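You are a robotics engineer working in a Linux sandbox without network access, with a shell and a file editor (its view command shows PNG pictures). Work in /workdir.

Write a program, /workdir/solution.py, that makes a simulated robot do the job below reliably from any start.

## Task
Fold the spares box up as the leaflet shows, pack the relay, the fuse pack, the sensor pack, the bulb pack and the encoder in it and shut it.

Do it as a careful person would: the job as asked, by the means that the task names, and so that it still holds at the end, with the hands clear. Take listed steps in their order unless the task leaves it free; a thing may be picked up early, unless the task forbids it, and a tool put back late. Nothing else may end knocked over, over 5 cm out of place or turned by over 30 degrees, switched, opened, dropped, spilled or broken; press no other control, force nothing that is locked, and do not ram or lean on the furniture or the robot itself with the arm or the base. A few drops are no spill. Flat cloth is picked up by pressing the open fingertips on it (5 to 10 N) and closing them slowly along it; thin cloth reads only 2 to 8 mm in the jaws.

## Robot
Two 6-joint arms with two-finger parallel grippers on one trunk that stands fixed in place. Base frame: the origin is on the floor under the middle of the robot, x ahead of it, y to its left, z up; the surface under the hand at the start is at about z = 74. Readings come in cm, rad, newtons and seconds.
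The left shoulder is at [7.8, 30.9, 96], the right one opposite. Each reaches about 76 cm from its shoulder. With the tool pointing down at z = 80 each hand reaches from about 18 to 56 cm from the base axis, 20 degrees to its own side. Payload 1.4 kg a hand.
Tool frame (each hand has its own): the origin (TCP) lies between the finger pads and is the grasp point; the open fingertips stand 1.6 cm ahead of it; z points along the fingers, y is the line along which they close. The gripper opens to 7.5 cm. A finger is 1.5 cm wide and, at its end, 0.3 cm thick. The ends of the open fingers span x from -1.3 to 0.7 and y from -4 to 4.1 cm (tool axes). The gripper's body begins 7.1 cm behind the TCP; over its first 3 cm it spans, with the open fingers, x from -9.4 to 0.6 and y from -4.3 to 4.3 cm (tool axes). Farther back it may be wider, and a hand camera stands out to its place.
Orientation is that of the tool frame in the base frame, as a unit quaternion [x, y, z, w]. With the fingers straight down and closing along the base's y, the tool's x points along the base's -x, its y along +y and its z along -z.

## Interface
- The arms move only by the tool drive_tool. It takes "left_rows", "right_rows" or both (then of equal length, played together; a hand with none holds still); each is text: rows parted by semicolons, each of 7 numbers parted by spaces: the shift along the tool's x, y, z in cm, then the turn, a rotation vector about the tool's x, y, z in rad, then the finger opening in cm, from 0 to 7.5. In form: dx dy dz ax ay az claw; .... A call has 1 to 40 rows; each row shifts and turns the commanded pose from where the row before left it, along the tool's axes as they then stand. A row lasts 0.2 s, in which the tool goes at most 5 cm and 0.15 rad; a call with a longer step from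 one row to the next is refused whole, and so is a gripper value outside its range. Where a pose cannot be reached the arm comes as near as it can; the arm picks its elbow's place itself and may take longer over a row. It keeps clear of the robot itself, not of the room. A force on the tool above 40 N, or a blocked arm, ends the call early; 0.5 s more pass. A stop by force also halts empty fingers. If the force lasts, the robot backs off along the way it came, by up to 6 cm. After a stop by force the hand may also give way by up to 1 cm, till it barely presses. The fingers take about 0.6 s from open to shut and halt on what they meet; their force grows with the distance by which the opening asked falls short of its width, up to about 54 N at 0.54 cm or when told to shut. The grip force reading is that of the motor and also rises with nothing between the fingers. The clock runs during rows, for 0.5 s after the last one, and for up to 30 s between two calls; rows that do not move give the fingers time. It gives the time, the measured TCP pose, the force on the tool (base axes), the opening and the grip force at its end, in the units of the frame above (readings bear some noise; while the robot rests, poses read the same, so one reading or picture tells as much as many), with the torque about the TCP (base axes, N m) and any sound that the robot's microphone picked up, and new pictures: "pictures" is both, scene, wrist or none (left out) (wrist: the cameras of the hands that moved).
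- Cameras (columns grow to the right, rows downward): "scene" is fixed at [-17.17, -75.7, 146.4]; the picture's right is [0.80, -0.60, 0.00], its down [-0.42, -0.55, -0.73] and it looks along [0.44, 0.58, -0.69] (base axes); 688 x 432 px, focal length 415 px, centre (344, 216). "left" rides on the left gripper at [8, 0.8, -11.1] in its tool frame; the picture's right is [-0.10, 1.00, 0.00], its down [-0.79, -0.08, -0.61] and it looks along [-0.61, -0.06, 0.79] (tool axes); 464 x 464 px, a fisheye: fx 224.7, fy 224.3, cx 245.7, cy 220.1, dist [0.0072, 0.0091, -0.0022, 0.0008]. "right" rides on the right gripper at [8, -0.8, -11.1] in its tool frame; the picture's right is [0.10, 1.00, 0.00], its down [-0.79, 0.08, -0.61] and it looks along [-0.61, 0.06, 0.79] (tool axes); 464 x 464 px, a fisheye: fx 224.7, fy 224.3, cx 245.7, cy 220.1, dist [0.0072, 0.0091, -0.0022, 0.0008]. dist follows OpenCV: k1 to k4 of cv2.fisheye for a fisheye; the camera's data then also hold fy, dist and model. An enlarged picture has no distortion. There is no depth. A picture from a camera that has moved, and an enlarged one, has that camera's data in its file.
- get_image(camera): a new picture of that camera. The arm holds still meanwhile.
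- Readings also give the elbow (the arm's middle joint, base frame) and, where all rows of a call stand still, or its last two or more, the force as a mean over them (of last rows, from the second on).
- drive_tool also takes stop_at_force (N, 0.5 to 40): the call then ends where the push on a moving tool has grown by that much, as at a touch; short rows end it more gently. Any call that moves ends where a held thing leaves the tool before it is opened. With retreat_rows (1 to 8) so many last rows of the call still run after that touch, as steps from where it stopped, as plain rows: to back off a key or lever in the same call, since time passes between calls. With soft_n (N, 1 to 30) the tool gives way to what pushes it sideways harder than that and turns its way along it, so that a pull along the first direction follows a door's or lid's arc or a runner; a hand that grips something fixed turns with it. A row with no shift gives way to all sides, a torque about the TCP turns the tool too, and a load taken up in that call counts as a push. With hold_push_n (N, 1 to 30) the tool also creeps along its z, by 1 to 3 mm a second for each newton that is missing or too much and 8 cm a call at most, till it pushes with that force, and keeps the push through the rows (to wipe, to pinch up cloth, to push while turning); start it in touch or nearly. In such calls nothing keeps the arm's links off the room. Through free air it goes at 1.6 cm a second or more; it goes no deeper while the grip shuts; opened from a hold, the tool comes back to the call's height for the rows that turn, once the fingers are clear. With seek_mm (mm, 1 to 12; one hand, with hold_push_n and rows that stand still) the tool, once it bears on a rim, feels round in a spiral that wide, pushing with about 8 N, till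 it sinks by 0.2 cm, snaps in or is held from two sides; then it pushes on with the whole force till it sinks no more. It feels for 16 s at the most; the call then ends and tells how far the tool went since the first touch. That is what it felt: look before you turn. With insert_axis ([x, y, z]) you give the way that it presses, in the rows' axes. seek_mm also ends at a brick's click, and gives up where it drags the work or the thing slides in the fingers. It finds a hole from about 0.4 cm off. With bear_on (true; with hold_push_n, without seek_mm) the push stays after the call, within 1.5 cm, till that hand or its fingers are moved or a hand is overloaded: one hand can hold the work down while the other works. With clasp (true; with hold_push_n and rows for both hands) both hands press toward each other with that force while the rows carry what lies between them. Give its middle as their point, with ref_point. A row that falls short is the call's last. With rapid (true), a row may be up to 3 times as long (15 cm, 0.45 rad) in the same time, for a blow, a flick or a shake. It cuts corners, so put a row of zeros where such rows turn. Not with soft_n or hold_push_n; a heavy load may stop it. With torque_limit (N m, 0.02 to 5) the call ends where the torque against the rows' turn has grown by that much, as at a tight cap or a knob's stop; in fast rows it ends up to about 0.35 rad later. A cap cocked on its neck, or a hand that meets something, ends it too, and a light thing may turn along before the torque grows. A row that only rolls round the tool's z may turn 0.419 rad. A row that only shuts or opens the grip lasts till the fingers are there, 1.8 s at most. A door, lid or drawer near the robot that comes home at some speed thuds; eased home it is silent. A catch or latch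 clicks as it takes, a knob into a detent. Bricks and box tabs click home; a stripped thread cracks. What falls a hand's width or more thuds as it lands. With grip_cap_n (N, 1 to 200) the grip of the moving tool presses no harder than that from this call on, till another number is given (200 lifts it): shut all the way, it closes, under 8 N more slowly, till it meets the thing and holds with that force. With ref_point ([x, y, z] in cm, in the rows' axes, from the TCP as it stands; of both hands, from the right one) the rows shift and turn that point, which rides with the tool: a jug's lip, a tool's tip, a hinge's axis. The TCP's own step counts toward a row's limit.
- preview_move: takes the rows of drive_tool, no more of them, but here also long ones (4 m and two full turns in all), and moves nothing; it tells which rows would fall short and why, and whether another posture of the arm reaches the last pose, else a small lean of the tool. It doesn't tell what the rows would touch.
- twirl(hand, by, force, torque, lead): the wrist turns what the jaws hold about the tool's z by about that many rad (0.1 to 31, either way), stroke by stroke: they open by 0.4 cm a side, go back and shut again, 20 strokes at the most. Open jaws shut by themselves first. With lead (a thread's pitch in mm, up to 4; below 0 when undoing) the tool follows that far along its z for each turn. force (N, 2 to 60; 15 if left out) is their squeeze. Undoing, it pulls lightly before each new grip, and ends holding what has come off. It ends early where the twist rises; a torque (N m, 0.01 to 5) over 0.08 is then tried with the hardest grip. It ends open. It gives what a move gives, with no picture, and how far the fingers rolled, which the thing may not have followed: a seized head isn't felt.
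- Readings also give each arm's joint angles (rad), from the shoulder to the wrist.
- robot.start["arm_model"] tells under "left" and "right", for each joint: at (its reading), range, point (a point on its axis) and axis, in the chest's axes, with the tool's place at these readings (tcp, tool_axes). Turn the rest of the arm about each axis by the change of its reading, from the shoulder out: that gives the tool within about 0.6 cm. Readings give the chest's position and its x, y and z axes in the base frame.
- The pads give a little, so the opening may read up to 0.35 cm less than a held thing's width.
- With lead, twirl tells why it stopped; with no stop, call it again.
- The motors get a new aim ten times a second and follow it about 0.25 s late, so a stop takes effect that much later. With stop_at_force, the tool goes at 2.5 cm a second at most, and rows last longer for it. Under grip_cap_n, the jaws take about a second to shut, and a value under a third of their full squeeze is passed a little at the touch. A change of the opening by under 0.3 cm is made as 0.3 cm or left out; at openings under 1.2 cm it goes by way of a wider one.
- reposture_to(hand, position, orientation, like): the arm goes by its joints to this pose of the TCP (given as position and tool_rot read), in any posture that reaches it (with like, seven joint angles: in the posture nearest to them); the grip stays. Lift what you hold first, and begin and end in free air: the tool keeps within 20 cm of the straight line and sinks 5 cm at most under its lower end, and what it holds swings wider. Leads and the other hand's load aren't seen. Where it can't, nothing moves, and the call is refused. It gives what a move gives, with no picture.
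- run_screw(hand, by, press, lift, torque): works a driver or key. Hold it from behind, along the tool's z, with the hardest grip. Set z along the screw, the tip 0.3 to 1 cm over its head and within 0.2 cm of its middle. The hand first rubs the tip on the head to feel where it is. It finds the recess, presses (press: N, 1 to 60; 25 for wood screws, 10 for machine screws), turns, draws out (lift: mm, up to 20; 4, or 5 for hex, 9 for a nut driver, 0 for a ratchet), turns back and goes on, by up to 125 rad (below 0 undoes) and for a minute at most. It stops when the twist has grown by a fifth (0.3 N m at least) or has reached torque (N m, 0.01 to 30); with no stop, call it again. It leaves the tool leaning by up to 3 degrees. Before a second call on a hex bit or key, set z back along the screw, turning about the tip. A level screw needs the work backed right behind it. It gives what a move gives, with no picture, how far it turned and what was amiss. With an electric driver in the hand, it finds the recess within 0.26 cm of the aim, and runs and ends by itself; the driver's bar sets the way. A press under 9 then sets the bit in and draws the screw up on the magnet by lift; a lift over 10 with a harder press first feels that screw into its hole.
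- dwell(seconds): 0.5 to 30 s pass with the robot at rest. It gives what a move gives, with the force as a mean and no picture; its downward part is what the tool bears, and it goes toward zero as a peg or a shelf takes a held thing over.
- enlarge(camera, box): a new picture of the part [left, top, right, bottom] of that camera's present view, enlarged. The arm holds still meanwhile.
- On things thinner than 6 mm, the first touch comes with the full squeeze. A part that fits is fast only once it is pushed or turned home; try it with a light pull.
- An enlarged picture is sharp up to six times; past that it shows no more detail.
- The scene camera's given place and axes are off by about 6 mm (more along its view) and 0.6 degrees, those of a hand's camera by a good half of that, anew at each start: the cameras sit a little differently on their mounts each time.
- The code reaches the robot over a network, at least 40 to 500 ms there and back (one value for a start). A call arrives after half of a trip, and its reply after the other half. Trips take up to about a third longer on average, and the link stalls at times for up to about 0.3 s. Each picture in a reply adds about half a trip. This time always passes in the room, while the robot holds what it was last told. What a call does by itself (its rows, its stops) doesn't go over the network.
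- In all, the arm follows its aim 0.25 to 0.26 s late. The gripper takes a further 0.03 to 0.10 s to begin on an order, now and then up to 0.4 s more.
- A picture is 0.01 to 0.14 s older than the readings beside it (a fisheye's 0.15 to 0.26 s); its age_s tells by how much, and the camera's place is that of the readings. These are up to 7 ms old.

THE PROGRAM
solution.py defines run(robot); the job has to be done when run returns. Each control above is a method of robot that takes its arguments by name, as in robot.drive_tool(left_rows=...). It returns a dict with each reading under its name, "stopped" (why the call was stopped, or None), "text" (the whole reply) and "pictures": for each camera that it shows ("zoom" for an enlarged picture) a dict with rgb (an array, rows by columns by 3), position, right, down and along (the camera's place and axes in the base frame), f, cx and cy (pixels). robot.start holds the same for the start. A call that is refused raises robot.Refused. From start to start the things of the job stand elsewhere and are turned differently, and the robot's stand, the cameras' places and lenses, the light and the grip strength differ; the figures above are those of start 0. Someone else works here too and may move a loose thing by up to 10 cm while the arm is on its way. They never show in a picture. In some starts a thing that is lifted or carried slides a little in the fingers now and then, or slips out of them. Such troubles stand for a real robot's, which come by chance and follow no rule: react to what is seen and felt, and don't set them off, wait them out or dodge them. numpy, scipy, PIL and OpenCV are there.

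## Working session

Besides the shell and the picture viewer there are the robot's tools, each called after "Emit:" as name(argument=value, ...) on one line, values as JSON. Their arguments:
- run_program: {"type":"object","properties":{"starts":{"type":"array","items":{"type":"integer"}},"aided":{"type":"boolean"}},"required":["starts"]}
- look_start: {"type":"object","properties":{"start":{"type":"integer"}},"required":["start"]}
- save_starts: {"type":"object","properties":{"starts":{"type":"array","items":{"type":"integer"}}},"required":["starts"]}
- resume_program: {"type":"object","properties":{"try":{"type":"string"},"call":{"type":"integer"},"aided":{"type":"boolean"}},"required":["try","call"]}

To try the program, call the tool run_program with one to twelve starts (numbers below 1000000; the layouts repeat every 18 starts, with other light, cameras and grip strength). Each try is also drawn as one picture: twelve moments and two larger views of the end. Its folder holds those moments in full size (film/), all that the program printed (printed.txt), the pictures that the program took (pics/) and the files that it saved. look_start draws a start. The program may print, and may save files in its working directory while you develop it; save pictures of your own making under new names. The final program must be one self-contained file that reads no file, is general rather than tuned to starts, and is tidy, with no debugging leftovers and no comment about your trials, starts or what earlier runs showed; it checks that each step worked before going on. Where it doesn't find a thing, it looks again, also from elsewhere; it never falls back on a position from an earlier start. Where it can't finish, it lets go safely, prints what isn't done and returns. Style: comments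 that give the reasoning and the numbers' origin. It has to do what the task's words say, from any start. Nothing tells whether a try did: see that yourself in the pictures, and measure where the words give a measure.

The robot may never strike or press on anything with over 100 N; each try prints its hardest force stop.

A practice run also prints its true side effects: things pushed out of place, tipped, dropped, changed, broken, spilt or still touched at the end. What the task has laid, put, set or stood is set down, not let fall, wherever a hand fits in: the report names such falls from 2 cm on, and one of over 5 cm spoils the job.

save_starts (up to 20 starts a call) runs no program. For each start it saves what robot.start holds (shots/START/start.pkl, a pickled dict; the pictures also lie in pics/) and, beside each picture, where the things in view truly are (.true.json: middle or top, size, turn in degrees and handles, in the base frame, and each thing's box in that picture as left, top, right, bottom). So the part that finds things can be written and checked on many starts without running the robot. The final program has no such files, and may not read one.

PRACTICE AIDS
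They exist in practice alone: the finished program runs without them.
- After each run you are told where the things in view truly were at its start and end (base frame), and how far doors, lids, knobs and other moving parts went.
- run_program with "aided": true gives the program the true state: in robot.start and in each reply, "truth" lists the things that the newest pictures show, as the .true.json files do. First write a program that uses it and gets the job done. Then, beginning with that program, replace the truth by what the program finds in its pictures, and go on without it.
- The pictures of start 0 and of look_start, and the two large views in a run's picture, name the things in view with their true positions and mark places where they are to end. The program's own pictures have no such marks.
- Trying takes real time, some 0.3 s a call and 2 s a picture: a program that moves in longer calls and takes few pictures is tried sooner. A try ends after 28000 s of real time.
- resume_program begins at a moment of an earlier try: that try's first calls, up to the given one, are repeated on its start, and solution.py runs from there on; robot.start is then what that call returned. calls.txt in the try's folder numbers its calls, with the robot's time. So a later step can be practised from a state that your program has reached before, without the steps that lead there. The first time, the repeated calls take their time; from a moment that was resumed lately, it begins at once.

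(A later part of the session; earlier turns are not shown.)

View /workdir/pics/a.png

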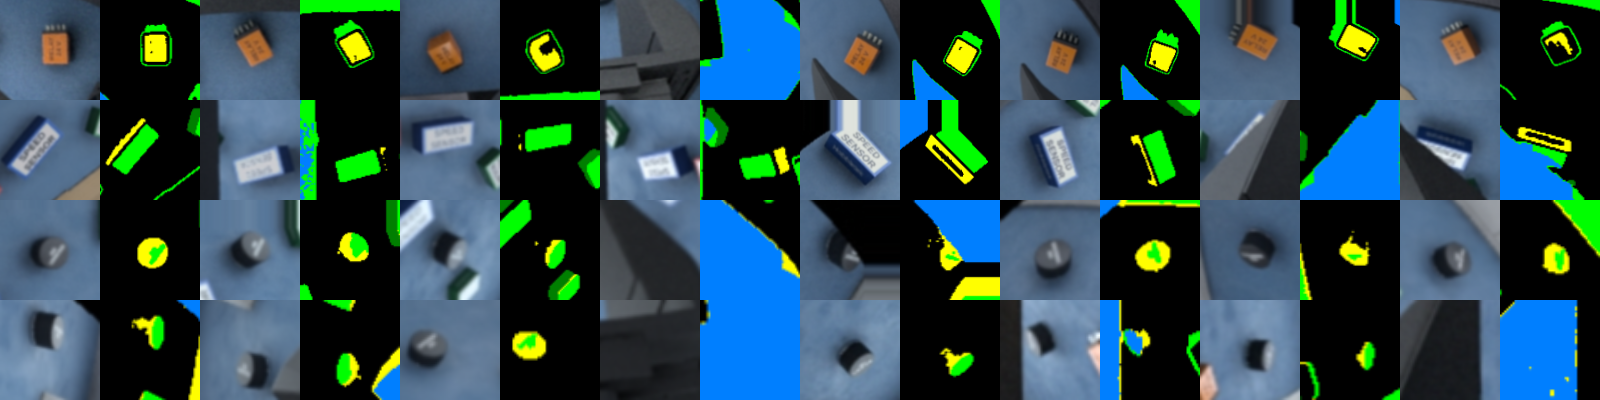

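```bash
cd /workdir && wc -l src/*.py dev2/hooks.py dev2/x6.py && cat build.sh && cat src/a_geom.py src/b_arm.py src/c_box.py
```

```text
  107 src/a_geom.py
  112 src/b_arm.py
  106 src/c_box.py
  234 src/d_see.py
  121 src/e_room.py
  183 src/f_hands.py
   60 src/g_survey.py
  246 src/h_ways.py
  427 src/i_plan.py
   96 dev2/hooks.py
   56 dev2/x6.py
 1748 total
#!/bin/bash
cd /workdir; cat src/*.py "$@" > solution.py; python3 -c "import ast;ast.parse(open('solution.py').read())"
import itertools

import cv2
import numpy as np
from scipy import ndimage
from scipy.optimize import least_squares
from scipy.spatial import cKDTree
from scipy.spatial.distance import cdist
from scipy.spatial.transform import Rotation

# ---------------------------------------------------------------------------------------------------- geometry
# Lengths are in cm and angles in degrees, except joint angles (rad). Poses are 4 x 4 matrices, or stacks of them.
X, Y, Z = np.eye(3)
TABLE = 74.0
HANDS = ("left", "right")
OTHER = {"left": "right", "right": "left"}


class Failed(Exception):
    """A step that can't be done, with what is amiss."""


def norm(v):
    return np.linalg.norm(v, axis=-1)


def unit(v):
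    return np.asarray(v, float) / norm(v)[..., None]


def cos(deg):
    return np.cos(np.radians(deg))


def sin(deg):
    return np.sin(np.radians(deg))


def atan(y, x):
    return np.degrees(np.arctan2(y, x))


def turn(axis, deg):
    k = np.cross(np.eye(3), unit(axis)[..., None, :])
    deg = np.asarray(deg, float)[..., None, None]
    return np.eye(3) + sin(deg) * k + (1 - cos(deg)) * (k @ k)


def spin(rotvec):
    return Rotation.from_rotvec(rotvec).as_matrix()


def rotvec(R):
    return Rotation.from_matrix(R).as_rotvec()


def pose(R=np.eye(3), p=np.zeros(3)):
    T = np.zeros(np.broadcast_shapes(np.shape(R)[:-2], np.shape(p)[:-1]) + (4, 4))
    T[..., :3, :3], T[..., :3, 3], T[..., 3, 3] = R, p, 1
    return T


def rotate(R, v):
    return (R[..., :3, :3] @ np.asarray(v, float)[..., None])[..., 0]


def apply(T, p):
    return rotate(T, p) + T[..., :3, 3]


def inv(T):
    R = np.swapaxes(T[..., :3, :3], -1, -2)
    return pose(R, -rotate(R, T[..., :3, 3]))


def placed(R, at, point):
    """The pose with rotation R that puts its own `point` at `at`."""
    return pose(R, np.asarray(at, float) - rotate(R, point))


def about(point, axis, deg):
    return placed(turn(axis, deg), point, point)


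def blend(A, B, t):
    t = np.asarray(t, float)[..., None]
    return pose(A[:3, :3] @ spin(t * rotvec(A[:3, :3].T @ B[:3, :3])), A[:3, 3] + t * (B[:3, 3] - A[:3, 3]))


def frame(z, x):
    """The rotation with this z axis whose x axis is as near to `x` as can be."""
    z = unit(z)
    x = unit(x - z * (x * z).sum(-1, keepdims=True))
    return np.stack([x, np.cross(z, x), z + 0 * x], -1)


def raised(T, height):
    return pose(p=height * Z) @ T


def heading(T):
    return atan(T[..., 1, 0], T[..., 0, 0])


def wrapped(deg):
    return (deg + 180) % 360 - 180


# ---------------------------------------------------------------------------------------------------- the arms
TIP = np.array([0.0, 0.0, 1.6])        # middle of the fingertips' ends, in the tool frame
OPEN = 7.5
# Balls (x, y, z, radius; tool frame) that wrap a finger, with y counted from its pad, and the rest of the hand.
FINGER = np.array([[-.3, .15, .9, .6], [-.7, .5, -.9, 1.1], [-.7, 1, -3.4, 1.3], [-3.2, 1, -3.6, 1.3],
                   [-.8, 1.2, -6, 1.5], [-4.2, 1.2, -5.8, 1.5], [-8, 1.2, -5.6, 1.5]])
PALM = np.array([[-2, 2, -8.6, 2.7], [-2, -2, -8.6, 2.7], [-6.8, 2, -8.6, 2.7], [-6.8, -2, -8.6, 2.7],
                 [-4.4, 0, -13, 3.2], [-4.4, 0, -17, 3.4], [8.3, 1.2, -11.4, 1.9], [8.3, -1.2, -11.4, 1.9], [3.5, 0, -12.3, 1]])
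TIPS = 4                               # the first four balls are the fingers' ends, which are meant to touch things


class Arm:
    """Kinematics of one arm, both as its motors read and, after calibration, as it truly stands."""
    # Upper arm, forearm, wrist link, shoulder offset, the forearm's built-in bend and the TCP as seen from the
    # wrist's cross: all as they follow from the joint axes in robot.start["arm_model"].
    UPPER, FORE, LINK, OFFSET, BEND = 26.4, 25.22, 7.4, 2.0, 0.2403
    TCP = np.array([4.4, 0.0, 16.63])
    # N m per rad of each joint's servo: a push F needs the aim to lie J'F / stiffness beyond the contact.
    STIFFNESS = np.array([80.0, 80, 80, 10, 10, 10])
    # Calibration: joint offsets, sag per cm of the hand's lever, shift and turn of the arm's foot and of the camera.
    # The spreads are what the robot's description allows (2 to 6 degrees at the hand, 3 mm at the camera).
    SPREAD = np.array([.04] * 6 + [0, 3e-4, 3e-4, 1.5e-3, 1e-3, 0] + [.3, .3, .5] + [.005] * 3 + [.35] * 3 + [.007] * 3) + 1e-9

    def __init__(self, start, hand):
        model = start["arm_model"][hand]
        s = -1.0 if hand == "left" else 1.0
        self.sign, self.zero = np.array([s, 1, 1, 1, -s, s]), np.array([0, 0, 0, 0, np.pi / 2, 0])
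        self.foot = np.array([*model["point"][0][:2], model["point"][1][2] + start["chest position"][2]])
        ends = np.array([self.joints(np.array(model["range"])[:, i]) for i in (0, 1)])
        self.low, self.high = ends.min(0), ends.max(0)
        self.mount = inv(self.read_pose(self.joints(start[hand + "_joint angles"]))) @ camera_pose(start["pictures"][hand])
        self.cal = np.zeros(24)

    def joints(self, reading):
        """The six real joints of a reading, whose third entry is always 0."""
        return (np.delete(np.asarray(reading, float), 2) - self.zero) * self.sign

    def chain(self, q):
        """The tool's pose, and a point and the axis of each joint."""
        q = np.moveaxis(np.asarray(q, float), -1, 0)[..., None]
        out, side = np.cos(q[0]) * X + np.sin(q[0]) * Y, np.cos(q[0]) * Y - np.sin(q[0]) * X
        way = lambda a: np.sin(a) * out + np.cos(a) * Z
        shoulder = self.foot + self.OFFSET * out
        elbow = shoulder + self.UPPER * way(q[1])
        wrist = elbow + self.FORE * way(q[1] + q[2] - self.BEND)
        d, e = way(q[1] + q[2] + q[3]), way(q[1] + q[2] + q[3] + np.pi / 2)
        cross = wrist + self.LINK * d
        z, y = np.cos(q[4]) * d + np.sin(q[4]) * side, np.cos(q[4]) * side - np.sin(q[4]) * d
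        R = np.stack([np.cos(q[5]) * e + np.sin(q[5]) * y, np.cos(q[5]) * y - np.sin(q[5]) * e, z], -1)
        return (pose(R, cross + R @ self.TCP), np.stack([self.foot + 0 * z, shoulder, elbow, wrist, cross, cross], -2),
                np.stack([Z + 0 * z, side, side, side, -e, z], -2))

    def read_pose(self, q):
        return self.chain(q)[0]

    def levers(self, q, point):
        """How far a point of the tool moves per rad of each joint."""
        T, points, axes = self.chain(q)
        return np.cross(axes, apply(T, point)[..., None, :] - points)

    def error(self, q):
        return self.cal[:6] + self.cal[6:12] * self.levers(q, PALM[4, :3])[..., 2]

    def shift(self):
        return placed(spin(self.cal[15:18]), self.foot + self.cal[12:15], self.foot)

    def true_pose(self, q):
        return self.shift() @ self.read_pose(q + self.error(q))

    def camera(self, q):
        return self.true_pose(q) @ self.mount @ pose(spin(self.cal[21:]), self.cal[18:21])

    def solve(self, T):
        """The readings at which the tool truly stands at T (elbow up); out of reach, the elbow bends backward."""
        T = inv(self.shift()) @ T
        x, z = T[..., :3, 0], T[..., :3, 2]
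        w = apply(T, -self.TCP) - self.foot
        yaw = np.arctan2(w[..., 1:2], w[..., :1])
        out, side = np.cos(yaw) * X + np.sin(yaw) * Y, np.cos(yaw) * Y - np.sin(yaw) * X
        dot = lambda a, b: (a * b).sum(-1, keepdims=True)
        swing, pitch = np.arcsin(np.clip(dot(z, side), -1, 1)), np.arctan2(dot(z, out), z[..., 2:]) % (2 * np.pi)
        d, e = np.sin(pitch) * out + np.cos(pitch) * Z, np.cos(pitch) * out - np.sin(pitch) * Z
        roll = np.arctan2(dot(x, np.cos(swing) * side - np.sin(swing) * d), dot(x, e))
        k = w - self.LINK * d - self.OFFSET * out
        c = (dot(k, k) - self.UPPER ** 2 - self.FORE ** 2) / (2 * self.UPPER * self.FORE)
        bend = np.where(c < 1, np.arccos(np.clip(c, -1, 1)), 1 - c)
        lift = np.arctan2(dot(k, out), k[..., 2:]) - np.arctan2(self.FORE * np.sin(bend), self.UPPER + self.FORE * np.cos(bend))
        q = np.concatenate([yaw, lift, bend + self.BEND, pitch - lift - bend - self.BEND, swing, roll], -1)
        return q - self.error(q)

    def room(self, q):
        """Degrees left to the nearest joint stop; an elbow within 15 degrees of straight counts as at its stop."""
        return np.degrees(np.minimum(np.minimum(q - self.low, self.high - q).min(-1), q[..., 2] - self.BEND - .26))

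    def give(self, q, force, point):
        """What to add to the aim so that this point of the tool pushes with this force."""
        return (self.levers(q, point) * np.asarray(force)[..., None, :]).sum(-1) / 100 / self.STIFFNESS

    def balls(self, q, opening):
        """Centres and radii of balls that wrap the hand and the arm."""
        T, p, axes = self.chain(q + self.error(q))
        hand = np.vstack([np.stack([FINGER, FINGER * [1, -1, 1, 1]], 1).reshape(-1, 4), PALM])
        apart = np.r_[np.tile([.5, -.5], len(FINGER)), np.zeros(len(PALM))][:, None] * Y
        local = hand[:, :3] + np.asarray(opening, float)[..., None, None] * apart
        shoulder, elbow, wrist, cross = (p[..., i, :] for i in range(1, 5))
        # The motor of the fifth joint stands out 6 cm along that joint's axis.
        arm = [cross + 6.3 * axes[..., 4, :], .4 * cross + .6 * wrist + 3.5 * axes[..., 4, :]]
        arm += [wrist + t * (elbow - wrist) for t in (0, .25, .5, .75, 1)] + [elbow + t * (shoulder - elbow) for t in (.3, .6, .9)]
        centres = np.concatenate([apply(T[..., None, :, :], local), np.stack(arm, -2)], -2)
        return apply(self.shift(), centres), np.r_[hand[:, 3], 3.7, 3.2, 4, 4, 4, 4, 5, 4, 4, 4]


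# ---------------------------------------------------------------------------------------------------- the box
# The blank, measured on pictures of it, in the box's own frame: x toward its right side, y toward the lid, z up from
# the middle of the card. Each panel: parent, a point on its crease, the crease's axis, and its outline when flat.
CARD = 0.3


def _mirrored(half):
    return half + [(-x, y) for x, y in half[::-1]]


PANELS = {
    "base": (None, (0, 0), X, _mirrored([(9.65, -8.16), (9.65, 8.16)])),
    "front": ("base", (0, -8.16), -X, _mirrored([(9.8, -12.95), (9.8, -8.16)])),
    "top": ("front", (0, -12.95), -X, _mirrored([(9.4, -13.63), (9.4, -12.95)])),
    "inner": ("top", (0, -13.63), -X, _mirrored([(9.1, -18.3), (9.4, -13.63)])),
    "back": ("base", (0, 8.16), X, _mirrored([(9.65, 8.16), (9.65, 13.0)])),
    "lid": ("back", (0, 13.0), X, _mirrored([(9.25, 13.0), (9.25, 28.32)])),
    "flap": ("lid", (0, 28.32), X, _mirrored([(8.7, 28.32), (7.55, 32.3)])),
}
for _n, _s in (("right", 1), ("left", -1)):
    for _name, _parent, _point, _axis, _outline in (
            ("side", "base", (9.65, 0), -_s * Y, [(9.65, -7.82), (14.48, -7.82), (14.48, 7.82), (9.65, 7.82)]),
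            ("front ear", _n + " side", (0, -7.82), -X,
             [(10, -13.75), (13.3, -13.75), (14.27, -11.75), (14.27, -7.82), (10, -7.82)]),
            ("back ear", _n + " side", (0, 7.82), X, [(10, 7.82), (14.27, 7.82), (14.27, 11.4), (13.3, 13.35), (10, 13.35)]),
            ("wing", "lid", (9.17, 0), -_s * Y,
             [(9.17, 13.65), (10, 13.85), (11.2, 14.8), (12.4, 16.4), (13.2, 18), (13.2, 26.15), (9.17, 27.7)]),
            ("tab", "inner", (0, -18.3), -X, [(3.8, -18.6), (6.85, -18.6), (7.05, -18.3), (3.6, -18.3)])):
        PANELS[_n + " " + _name] = (_parent, (_s * _point[0], _point[1]), _axis, [(_s * x, y) for x, y in _outline][::_s])
NAMES = list(PANELS)
PARENT = [NAMES.index(p[0] or "base") for p in PANELS.values()]
PIVOT = np.array([(*p[1], 0) for p in PANELS.values()], float)
AXIS = np.array([p[2] for p in PANELS.values()])
OUTLINE = [np.array(p[3], np.float32) for p in PANELS.values()]
CARRIES = np.eye(len(NAMES), dtype=bool)            # [a, b]: panel b swings with the crease of panel a
for _k in range(len(NAMES) - 1, 0, -1):
    CARRIES[PARENT[_k]] |= CARRIES[_k]


def _inside(k, points):
    """How deep flat points lie inside the (convex) outline of panel k."""
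    a = OUTLINE[k]
    along = unit(np.roll(a, -1, 0) - a)
    inward = np.c_[-along[:, 1], along[:, 0]]
    return (points[..., :2] @ inward.T - (a * inward).sum(1)).min(-1)


def _samples():
    """Points 0.6 cm apart round each panel (panel, place, outward normal, is it a cut edge), and some on its face."""
    rim, face = [], []
    for k, corners in enumerate(OUTLINE):
        for a, b in zip(corners, np.roll(corners, -1, 0)):
            count, normal = max(1, int(norm(b - a) / .6)), unit([b[1] - a[1], a[0] - b[0]])
            for p in a + (np.arange(count)[:, None] + .5) / count * (b - a):
                joined = any(_inside(j, p + .05 * normal) > 0 for j in range(len(NAMES)) if k == PARENT[j] or j == PARENT[k])
                rim.append((k, *p, 0, *normal, 0, not joined))
        grid = np.stack(np.meshgrid(np.arange(-14.4, 15, 1.6), np.arange(-18, 33, 1.6)), -1).reshape(-1, 2)
        face += [(k, *p, 0) for p in np.vstack([grid[_inside(k, grid) > 0], corners])]
    rim, face = np.array(rim), np.array(face)
    return rim[:, 0].astype(int), rim[:, 1:4], rim[:, 4:7], rim[:, 7] > 0, face[:, 0].astype(int), face[:, 1:]


RIM_PANEL, RIM, RIM_NORMAL, RIM_CUT, FACE_PANEL, FACE = _samples()


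class Box:
    """Where the box's base lies, and the angle of each crease (0 flat, 90 as in the finished box)."""

    def __init__(self, base, angles=None):
        self.base, self.angles = base, np.zeros(len(NAMES)) if angles is None else np.array(angles, float)

    def __getitem__(self, name):
        return self.angles[NAMES.index(name)]

    def bent(self, angles):
        return Box(self.base, [angles.get(n, a) for n, a in zip(NAMES, self.angles)])

    def moved(self, dx, dy, deg):
        return Box(pose(p=(dx, dy, 0)) @ about(self.base[:3, 3], Z, deg) @ self.base, self.angles)

    def panels(self):
        """For each panel, the pose that takes its flat outline to where it is now."""
        T = about(PIVOT, AXIS, self.angles)
        T[0] = self.base
        for k in range(1, len(NAMES)):
            T[k] = T[PARENT[k]] @ T[k]
        return T

    def point(self, name, flat):
        return apply(self.panels()[NAMES.index(name)], flat)

    def cloud(self, without=()):
        keep = ~np.isin(FACE_PANEL, [NAMES.index(n) for n in without])
        return apply(self.panels()[FACE_PANEL[keep]], FACE[keep])

    def hit(self, eye, rays, margin=0.0):
        """[panel, ray]: the distance at which the ray from `eye` meets the panel; infinite if it misses."""
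        far = np.full((len(NAMES), len(rays)), np.inf)
        for k, T in enumerate(self.panels()):
            o, d = apply(inv(T), eye), rays @ T[:3, :3]
            t = -o[2] / np.where(abs(d[:, 2]) < 1e-6, 1e-6, d[:, 2])
            met = (t > 0) & (_inside(k, o + t[:, None] * d) > -margin)
            far[k, met] = t[met]
        return far
```

```bash
cd /workdir && cat src/d_see.py src/e_room.py
```

```text
# ---------------------------------------------------------------------------------------------------- pictures
def camera_pose(picture):
    u, _, v = np.linalg.svd(np.column_stack([picture["right"], picture["down"], picture["along"]]))
    return pose(u @ v, picture["position"])


def sample(image, px):
    px = np.asarray(px, np.float32)
    rows = px.reshape(-1, px.shape[-2], 2)
    return cv2.remap(image, rows[..., 0], rows[..., 1], cv2.INTER_LINEAR).reshape(px.shape[:-1] + image.shape[2:])


def filled(shape, polygons):
    mask = np.zeros(shape, np.float32)
    for corners in polygons:
        cv2.fillPoly(mask, [np.clip(corners * 8, -4e4, 4e4).round().astype(np.int32)], 1, shift=3)
    return mask


def warmth(rgb):
    """About +0.10 on card, -0.14 on the blue table and 0 on grey; the 60 keeps grain in the dark from counting."""
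    return (rgb[..., 0] - rgb[..., 2]) / (rgb.sum(-1) + 60)


class View:
    """A picture with its camera, and with what its colours say about card and table."""

    def __init__(self, picture, T, centres, radii):
        """`centres` and `radii` are the balls that wrap the robot's arms."""
        self.T = T
        self.focal = np.array([picture["f"], picture.get("fy", picture["f"])])
        self.centre = np.array([picture["cx"], picture["cy"]]) - .5
        self.lens = [*picture["dist"][::-1], 1] if picture.get("model") == "fisheye" else None
        rgb = cv2.GaussianBlur(np.asarray(picture["rgb"], np.float32), (0, 0), .7)
        table = warmth(rgb) < -.1
        if table.sum() > 1000:                       # the table's blue serves as the white balance
            rgb *= np.float32([78, 104, 133]) / np.median(rgb[table], 0)
        self.rgb, self.warm, self.light = rgb, warmth(rgb), rgb.mean(-1)
        self.green = (rgb[..., 1] - (rgb[..., 0] + rgb[..., 2]) / 2) / (rgb.sum(-1) + 60)
        arms = np.zeros(self.light.shape, np.uint8)
        for centre, px, radius in zip(apply(inv(T), centres), self.pixel(centres), radii):
            if centre[2] > 0 and norm(centre) > radius + 1:
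                size = np.arcsin(min(radius / norm(centre), .9)) if self.lens else radius / centre[2]
                cv2.circle(arms, tuple(px.astype(int)), int(self.focal[0] * size), 1, -1)
        # Grey is floor or leaflet, unless an arm may be there; then it says nothing, like the fisheye's black corners.
        self.blind = (arms > 0) & (abs(self.warm) < .06) | (self.light < 8)
        card = np.clip((self.warm - .03) / .03, 0, 1) * (self.warm < .22) * (self.light < 225)
        blue = np.clip((-self.warm - .05) / .04, 0, 1)
        self.evidence = (card - np.maximum(blue, .6 * (self.warm < .02)) * ~self.blind).astype(np.float32)
        # A cut edge shows its flutes as a dark line on the card.
        closed = cv2.morphologyEx(self.light, cv2.MORPH_CLOSE, np.ones((9, 9), np.uint8))
        amid = cv2.blur(card.astype(np.float32), (11, 11))
        self.line = cv2.GaussianBlur(np.clip(1 - self.light / (closed + 1), 0, .5) * (amid > .7), (0, 0), 1.3)
        # At a panel's edge the colour steps by some 5 % a pixel; on bare card it changes by 1 %.
        slope = norm(np.stack([*np.gradient(np.log(self.light + 10)), *np.gradient(3 * self.warm)], -1))
        free = cv2.dilate(self.blind.astype(np.uint8), np.ones((5, 5))) == 0
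        self.step = cv2.GaussianBlur((np.minimum(slope, .08) - .025) * (amid > .25) * free, (0, 0), 1.5)

    def pixel(self, points, T=None):
        d = apply(inv(self.T if T is None else T), points)
        if self.lens is None:
            return self.centre + self.focal * d[..., :2] / np.maximum(d[..., 2:], 1e-2)
        r = norm(d[..., :2])[..., None] + 1e-9
        angle = np.arctan2(r, d[..., 2:])
        return self.centre + self.focal * d[..., :2] / r * angle * np.polyval(self.lens, angle ** 2)

    def ray(self, px):
        m = (np.asarray(px, float) - self.centre) / self.focal
        depth = np.ones_like(m[..., :1])
        if self.lens is not None:
            angle = r = norm(m)[..., None] + 1e-9
            for _ in range(5):
                angle = r / np.polyval(self.lens, angle ** 2)
            m, depth = m / r * np.sin(angle), np.cos(angle)
        return rotate(self.T, unit(np.concatenate([m, depth], -1)))

    def at_height(self, rays, z):
        return self.T[:3, 3] + rays * (z - self.T[2, 3]) / np.minimum(rays[..., 2:], -1e-3)

    def edges(self, box):
        """The box's rim points that are not hidden by it: their numbers, flat places, normals in the picture and
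        lengths in pixels, whether they have the background behind them, and whether they show a raised cut edge."""
        T = box.panels()[RIM_PANEL]
        p, out, up = apply(T, RIM), rotate(T, RIM_NORMAL), T[:, :3, 2]
        eye = self.T[:3, 3]
        px = self.pixel(p)
        along = self.pixel(p + .05 * np.cross(up, out)) - px
        n = unit(np.c_[along[:, 1], -along[:, 0]] + 1e-9)
        n *= np.sign(((self.pixel(p + .05 * out) - px) * n).sum(1) + 1e-9)[:, None]
        # Of the card's two faces, the one that reaches farther out in the picture makes the outline.
        face = np.sign(((self.pixel(p + .05 * up) - px) * n).sum(1)) * CARD / 2
        outer = self.pixel(p + face[:, None] * up)
        far = box.hit(eye, unit(p - eye))
        far[RIM_PANEL, np.arange(len(p))] = np.inf
        shown = np.flatnonzero(far.min(0) > norm(p - eye) - .5)
        clear = np.all([np.isinf(box.hit(eye, self.ray(outer + k * n), .1)).all(0) for k in (3.5, 7)], 0)
        line = ~clear & RIM_CUT & ((unit(eye - p) * out).sum(1) > .25) & (apply(inv(box.base), p)[:, 2] > 1)
        flat = RIM + (face * ~line)[:, None] * Z
        return shown, flat[shown], n[shown], norm(along)[shown] * .6 / .05, clear[shown], line[shown]

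    def agreement(self, box, inner=False):
        """Card-coloured pixels inside the box's outline less the table-coloured ones; with `inner`, also the steps
        of light along its cut edges, a full one weighing as much as a band of card 9 pixels wide."""
        px = self.pixel(apply(box.panels()[RIM_PANEL], RIM))
        mask = filled(self.light.shape, [px[RIM_PANEL == k] for k in range(len(NAMES))])
        score = cv2.sumElems(self.evidence * mask)[0]
        if inner:
            index, _, _, length, _, _ = self.edges(box)
            score += 150 * (sample(self.step, px[index]) * length)[RIM_CUT[index]].sum()
        return score

    def match(self, box, reach):
        """For each expected edge point, the pixel of the likeliest real edge within `reach` pixels across it."""
        index, flat, n, _, clear, line = self.edges(box)
        px = self.pixel(apply(box.panels()[RIM_PANEL[index]], flat))
        keep = (clear | line) & (sample(self.light, px) > 8)
        index, flat, n, line, px = index[keep], flat[keep], n[keep], line[keep], px[keep]
        if len(index) < 10:
            return index[:0], flat[:0], n[:0], n[:0], 0
        steps = np.arange(-reach - 3, reach + 3.01, .5)
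        path = px[:, None] + steps[:, None] * n[:, None]
        warm, evidence, dark = sample(self.warm, path), sample(self.evidence, path), sample(self.line, path)
        border = (warm[:, 4:-8] - warm[:, 8:-4]) * (evidence[:, :-12] > .3) * (evidence[:, 12:] < -.3)
        strength = np.where(line[:, None], dark[:, 6:-6] - .04, border) * np.exp(-.3 * (steps[6:-6] / reach) ** 2)
        best = strength.argmax(1)
        rows, mid = np.arange(len(best)), np.clip(best, 1, strength.shape[1] - 2)
        before, peak, after = (strength[rows, mid + k] for k in (-1, 0, 1))
        offset = steps[6:-6][best] + .5 * np.clip(.5 * (before - after) / np.minimum(before - 2 * peak + after, -1e-6), -.5, .5)
        found = (peak > .04) & (best == mid)
        # An outline point counts as refuted where the picture shows only card, or only table, on both sides of it.
        inner, outer = evidence[:, len(steps) // 2 - 6], evidence[:, len(steps) // 2 + 6]
        refuted = ~line & ~found & ((inner < -.5) | (outer > .5))
        return index[found], flat[found], n[found], (px + offset[:, None] * n)[found], refuted.sum()


def shifted(view, box, slack, unknown):
    """The box moved by up to `slack` cm, and by 4 degrees for each of them, to where its outline has card inside it
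    and table outside. Panels that swing with the `unknown` creases are left out."""
    known = ~CARRIES[[NAMES.index(n) for n in unknown]].any(0)
    steps = np.array(list(itertools.product(np.linspace(-1, 1, 11), repeat=3)))
    while slack > .6:
        index, flat, n, _, clear, _ = view.edges(box)
        use = clear & known[RIM_PANEL[index]]
        if use.sum() < 20:
            break
        p = apply(box.panels()[RIM_PANEL[index]], flat)[use][::2]
        across = unit(view.ray(view.pixel(p) + n[use][::2]) - view.ray(view.pixel(p))) * max(slack / 5, .3)
        moves = placed(turn(Z, 4 * slack * steps[:, 2]), box.base[:3, 3] + slack * steps * [1, 1, 0], box.base[:3, 3])
        inner, outer = (sample(view.evidence, view.pixel(apply(moves[:, None], p + s * across))) for s in (-1, 1))
        # Of places that fit alike, the nearest is taken.
        score = (np.minimum(inner, -outer) + .3 * (inner - outer)).sum(1) - 2 * norm(steps) ** 2
        box, slack = Box(moves[score.argmax()] @ box.base, box.angles), slack / 3
    return box


def swung(view, box, ranges, step):
    """The box with each of the creases, in turn, at the angle in its range that fits best. A key of `ranges` may name
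    several creases, parted by commas, that bend alike."""
    for names, (low, high) in ranges.items():
        tries = [box.bent(dict.fromkeys(names.split(","), a)) for a in np.linspace(low, high, int((high - low) / step) + 2)]
        box = max(tries, key=lambda b: view.agreement(b, True))
    return box


def search(view, box, slack, ranges):
    """Coarse fit of the box's place and of the angles in `ranges`."""
    box = shifted(view, box, slack, [n for names in ranges for n in names.split(",")])
    if len(ranges) == 2:                   # two creases may hide each other's error, so all their pairs are tried
        grids = [[dict.fromkeys(names.split(","), a) for a in np.linspace(*ends, 9)] for names, ends in ranges.items()]
        box = max((box.bent({**a, **b}) for a, b in itertools.product(*grids)), key=view.agreement)
    box = swung(view, box, ranges, 4)
    for step in (.4, .2):
        for _ in range(8):
            best = max([box] + [box.moved(*(s * step * e * [1, 1, 3])) for e in np.eye(3) for s in (1, -1)], key=view.agreement)
            if best is box:
                break
            box = best
    near = lambda angle, low, high: (max(low, angle - 9), min(high, angle + 9))
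    return swung(view, box, {names: near(box[names.split(",")[0]], *ends) for names, ends in ranges.items()}, 2.5)


def refine(view, box, lift, spread, reaches=(10, 6, 4, 3)):
    """Fine fit to the edges. `lift` (cm) and `spread` (degrees, for each crease) say how far the box may seem to be
    off the table and its creases off their known angles. Returns the box, the edge points that agree with it and
    the number that don't."""
    known = box.angles
    weight = 1 / np.r_[5, 5, lift, lift * 2, lift * 2, 15, spread[1:]] ** 2
    for reach in reaches:
        index, flat, n, seen, refuted = view.match(box, reach)
        if len(index) < 15:
            return box, None, refuted
        for _ in range(3):
            T = box.panels()
            p = apply(T[RIM_PANEL[index]], flat)
            miss = ((view.pixel(p) - seen) * n).sum(1)
            slope = np.stack([((view.pixel(p + .01 * e) - seen) * n).sum(1) - miss for e in np.eye(3)], 1) / .01
            axes = np.vstack([np.eye(3), rotate(T, AXIS)[1:]])
            pivots = np.vstack([np.tile(T[0, :3, 3], (3, 1)), apply(T, PIVOT)[1:]])
            swings = (np.cross(axes, p[:, None] - pivots) * slope[:, None]).sum(-1) * np.radians(1)
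            J = np.c_[slope, swings * np.vstack([np.ones((3, len(p))), CARRIES[1:, RIM_PANEL[index]]]).T]
            # Neighbouring points share their errors, so each counts as good to 2 pixels only.
            w = .25 / (1 + (3 * miss / reach) ** 2) ** 2
            off = np.r_[0, 0, T[0, 2, 3] - TABLE - CARD / 2, np.degrees([-T[0, 1, 2], T[0, 0, 2]]), 0, (box.angles - known)[1:]]
            x = -np.linalg.solve(J.T @ (J * w[:, None]) + np.diag(weight), J.T @ (w * miss) + weight * off)
            box = Box(pose(spin(np.radians(x[3:6])) @ T[0, :3, :3], T[0, :3, 3] + x[:3]), box.angles + np.r_[0, x[6:]])
    good = abs(miss) < 1.5
    return box, (index[good], flat[good], n[good], seen[good]), refuted + (~good).sum()


# The table is mapped in cells of 0.5 cm, over all that the arms can reach.
CELL, CORNER = 0.5, np.array([-10.0, -90.0])
GRID = np.stack([*np.meshgrid(*(c + CELL * np.arange(n) for c, n in zip(CORNER, (220, 320))), indexing="ij"),
                 np.full((220, 320), TABLE)], -1)


def lookup(field, points):
    cell = np.clip(np.round((points[..., :2] - CORNER) / CELL).astype(int), 0, np.array(field.shape) - 1)
    return field[cell[..., 0], cell[..., 1]]


def find_blank(views):
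    """The flat blank: where its shape covers the most card and the least table, tried every cm and 4 degrees."""
    seen = sum(sample(v.evidence, v.pixel(GRID[::2, ::2])) for v in views).astype(np.float32)
    best = -np.inf
    for yaw in range(0, 360, 4):
        shape = filled((73, 73), [(corners @ turn(Z, yaw)[:2, :2].T + 36)[:, ::-1] for corners in OUTLINE])
        # Card just outside the outline speaks against a place, too.
        score = cv2.filter2D(seen, -1, 2 * shape - cv2.dilate(shape, np.ones((5, 5))), borderType=cv2.BORDER_CONSTANT)
        cell = np.unravel_index(score.argmax(), score.shape)
        if score[cell] > best:
            best, box = score[cell], Box(pose(turn(Z, yaw), GRID[::2, ::2][cell] + CARD / 2 * Z))
    return box, best



# ---------------------------------------------------------------------------------------------------- the items
# Length, width and height, measured on pictures. The encoder is round.
SIZES = {"relay": (3.6, 2.8, 2.2), "fuse pack": (5.5, 3, 1.8), "sensor pack": (6.6, 3, 2.2), "bulb pack": (4.8, 3.4, 2),
         "encoder": (3.8, 3.8, 2.4)}


class Item:
    """A thing to pack; T is the pose of the middle of its foot."""

    def __init__(self, name, T=None):
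        self.name, self.T, self.size = name, T, np.array(SIZES[name])
        grid = np.array(list(itertools.product(np.linspace(-1, 1, 7), np.linspace(-1, 1, 5), (0, 1, 2))))
        if name == "encoder":
            grid[:, :2] /= np.maximum(norm(grid[:, :2]), 1)[:, None]
        self.points = grid * self.size / 2

    def cloud(self):
        return apply(self.T, self.points)


def likeness(view, name):
    """Where the picture has this item's own colour, and how much each pixel speaks for the item (1) or for the table
    or card round it (-1). The packs have white labels; the encoder is dark grey, with glare and white print."""
    warm, green = view.warm, view.green
    colours = {"relay": (warm > .26) & (green > -.09), "fuse pack": (warm > .1) & (green < -.07),
               "sensor pack": warm < -.26, "bulb pack": green > .06}
    coloured = np.any(list(colours.values()), 0)
    grey = (warm > -.08) & (warm < .045) & ~coloured
    own = colours.get(name, grey & (view.light < 115)) & ~view.blind
    return own, (np.where(own | grey, 1, np.where(coloured, 0, -1)) * ~view.blind).astype(np.float32)


def spot(view, name, wanted):
    """The places, among those that `wanted` allows, where the picture shows the item, with how well: up to 2 if the
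    item's outline is full of it and has only table or card round it."""
    own, fits = likeness(view, name)
    item, cell, half = Item(name), .12, 70
    count, _, stats, middles = cv2.connectedComponentsWithStats(cv2.morphologyEx(own.astype(np.uint8), cv2.MORPH_CLOSE, np.ones((5, 5))))
    patch = np.stack([*np.meshgrid(*[cell * np.arange(-half, half + 1)] * 2), np.zeros((2 * half + 1,) * 2)], -1)
    found = []
    for k in range(1, count):
        ray = view.ray(middles[k])
        seed = view.at_height(ray, TABLE + item.size[2] / 2) - item.size[2] / 2 * Z
        scale = view.focal[0] / norm(seed - view.T[:3, 3])
        share = stats[k, cv2.CC_STAT_AREA] / scale ** 2 / item.size[:2].prod()
        if ray[2] > -.35 or scale < 3 or not (.4 if name in ("relay", "encoder") else .06) < share < 2.2 or not wanted(seed):
            continue
        # The picture and the item's outline are both cast on the table, where a shift is all that is left to find.
        middle = view.at_height(ray, TABLE)
        px, best = view.pixel(middle + patch), (-np.inf,)
        seen = sample(fits, px)
        for yaws in ([0],) if name == "encoder" else (np.arange(0, 180, 12), np.arange(-8, 9, 2)):
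            for yaw in yaws + (best[1] if len(best) > 1 else 0) * np.ones(1):
                cast = view.at_height(unit(apply(pose(turn(Z, yaw), seed), item.points) - view.T[:3, 3]), TABLE)
                shape = filled((101, 101), [cv2.convexHull(((cast - middle)[:, :2] / cell + 50).astype(np.float32))])
                ring = cv2.dilate(shape, np.ones((11, 11))) - shape
                score = cv2.matchTemplate(seen, shape / shape.sum() - ring / ring.sum(), cv2.TM_CCORR)
                _, top, _, (x, y) = cv2.minMaxLoc(score)
                if top > best[0]:
                    best = (top, yaw, x, y, shape)
        quality, yaw, x, y, shape = best
        tint = (sample(own.astype(np.float32), px)[y:y + 101, x:x + 101] * shape).sum() / shape.sum()
        if quality > 1 and tint > (.45 if name in ("relay", "encoder") else .08):
            found.append((quality, scale, pose(turn(Z, yaw), seed + cell * np.array([x + 50 - half, y + 50 - half, 0]))))
    return found


# ---------------------------------------------------------------------------------------------------- the room
def to_platform(points):
    """Distance to the plate that carries the arms (up to x = 15.5, z from 78 to 88.5), less the 1 cm that the robot
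    itself keeps from it."""
    return np.hypot(np.maximum(points[..., 0] - 15.5, 0), np.maximum(abs(points[..., 2] - 83.25) - 5.25, 0)) - 1


class Room:
    """What stands on the table and has to stay. Only a cell that has shown the table's blue, or lay under the blank or
    an item, counts as free."""

    def __init__(self, views, blank, items=()):
        blue, white, seen = (np.zeros(GRID.shape[:2]) for _ in range(3))
        for v in views:
            px = v.pixel(GRID)
            # Far off, a pixel covers more than a cell, and small errors of the camera's angle count for much.
            valid = (sample(np.float32(~v.blind), px) > .9) & (norm(GRID - v.T[:3, 3]) < (65 if v.lens else 200))
            warm = sample(v.warm, px)
            blue += valid * (warm < -.08) * (warm > -.24) * (abs(sample(v.green, px)) < .04) * (1 if v.lens else .6)
            white += valid * (abs(warm) < .05) * (sample(v.light, px) > 140)
            seen += valid
        under = np.max([_inside(k, apply(inv(blank.base), GRID)) for k in range(len(NAMES))], 0) > -.7
        bare = ndimage.binary_opening(blue > np.clip(.3 * seen, np.minimum(1.5, .5 * seen), None), np.ones((3, 3)))
        patch, _ = ndimage.label(bare | under)
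        bare &= patch == lookup(patch, blank.base[:3, 3])
        top = filled(bare.shape, [cv2.boxPoints(cv2.minAreaRect(np.argwhere(bare)[:, ::-1]))])
        self.inland = CELL * (ndimage.distance_transform_edt(top) - ndimage.distance_transform_edt(1 - top))
        for item in items:                 # seen aslant, an item hides some 2 cm of table behind it
            under |= cKDTree(item.cloud()).query(GRID, distance_upper_bound=3)[0] < 2.2
        self.things = ndimage.binary_opening((self.inland > 1.5) & ~bare & ~under, np.ones((3, 3)))
        # The leaflets are the only tall things: white from most sides, and far wider than any label.
        tall = ndimage.binary_opening(self.things & (white > .4 * seen), np.ones((7, 7)))
        tall = ndimage.binary_dilation(tall, iterations=16, mask=self.things)
        self.to_things, self.to_tall = (CELL * ndimage.distance_transform_edt(~mask) for mask in (self.things, tall))

    def gap(self, points):
        """Distance from points to the robot's own platform or the nearest thing on the table. All but the leaflets
        are taken to be 5 cm high, as the memory modules in their tray are."""
        return np.min([to_platform(points), lookup(self.to_tall, points),
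                       np.hypot(lookup(self.to_things, points), np.maximum(points[..., 2] - TABLE - 5, 0))], 0)


def find_item(views, name, room, others):
    """The place that most pictures agree on, as the nearest of them shows it; None if none shows the item clearly."""
    wanted = lambda p: lookup(room.inland, p) > -1 and all(norm(p - other.T[:3, 3]) > 2.5 for other in others)
    found = [f for view in views for f in spot(view, name, wanted) if f[0] > 1.3]
    if not found:
        return None
    places = np.array([T[:3, 3] for _, _, T in found])
    near = cdist(places, places) < 2.5
    group = near[(near @ [quality - 1.2 for quality, _, _ in found]).argmax()]
    return max(itertools.compress(found, group), key=lambda f: f[1] * (f[0] - 1))[2]
```

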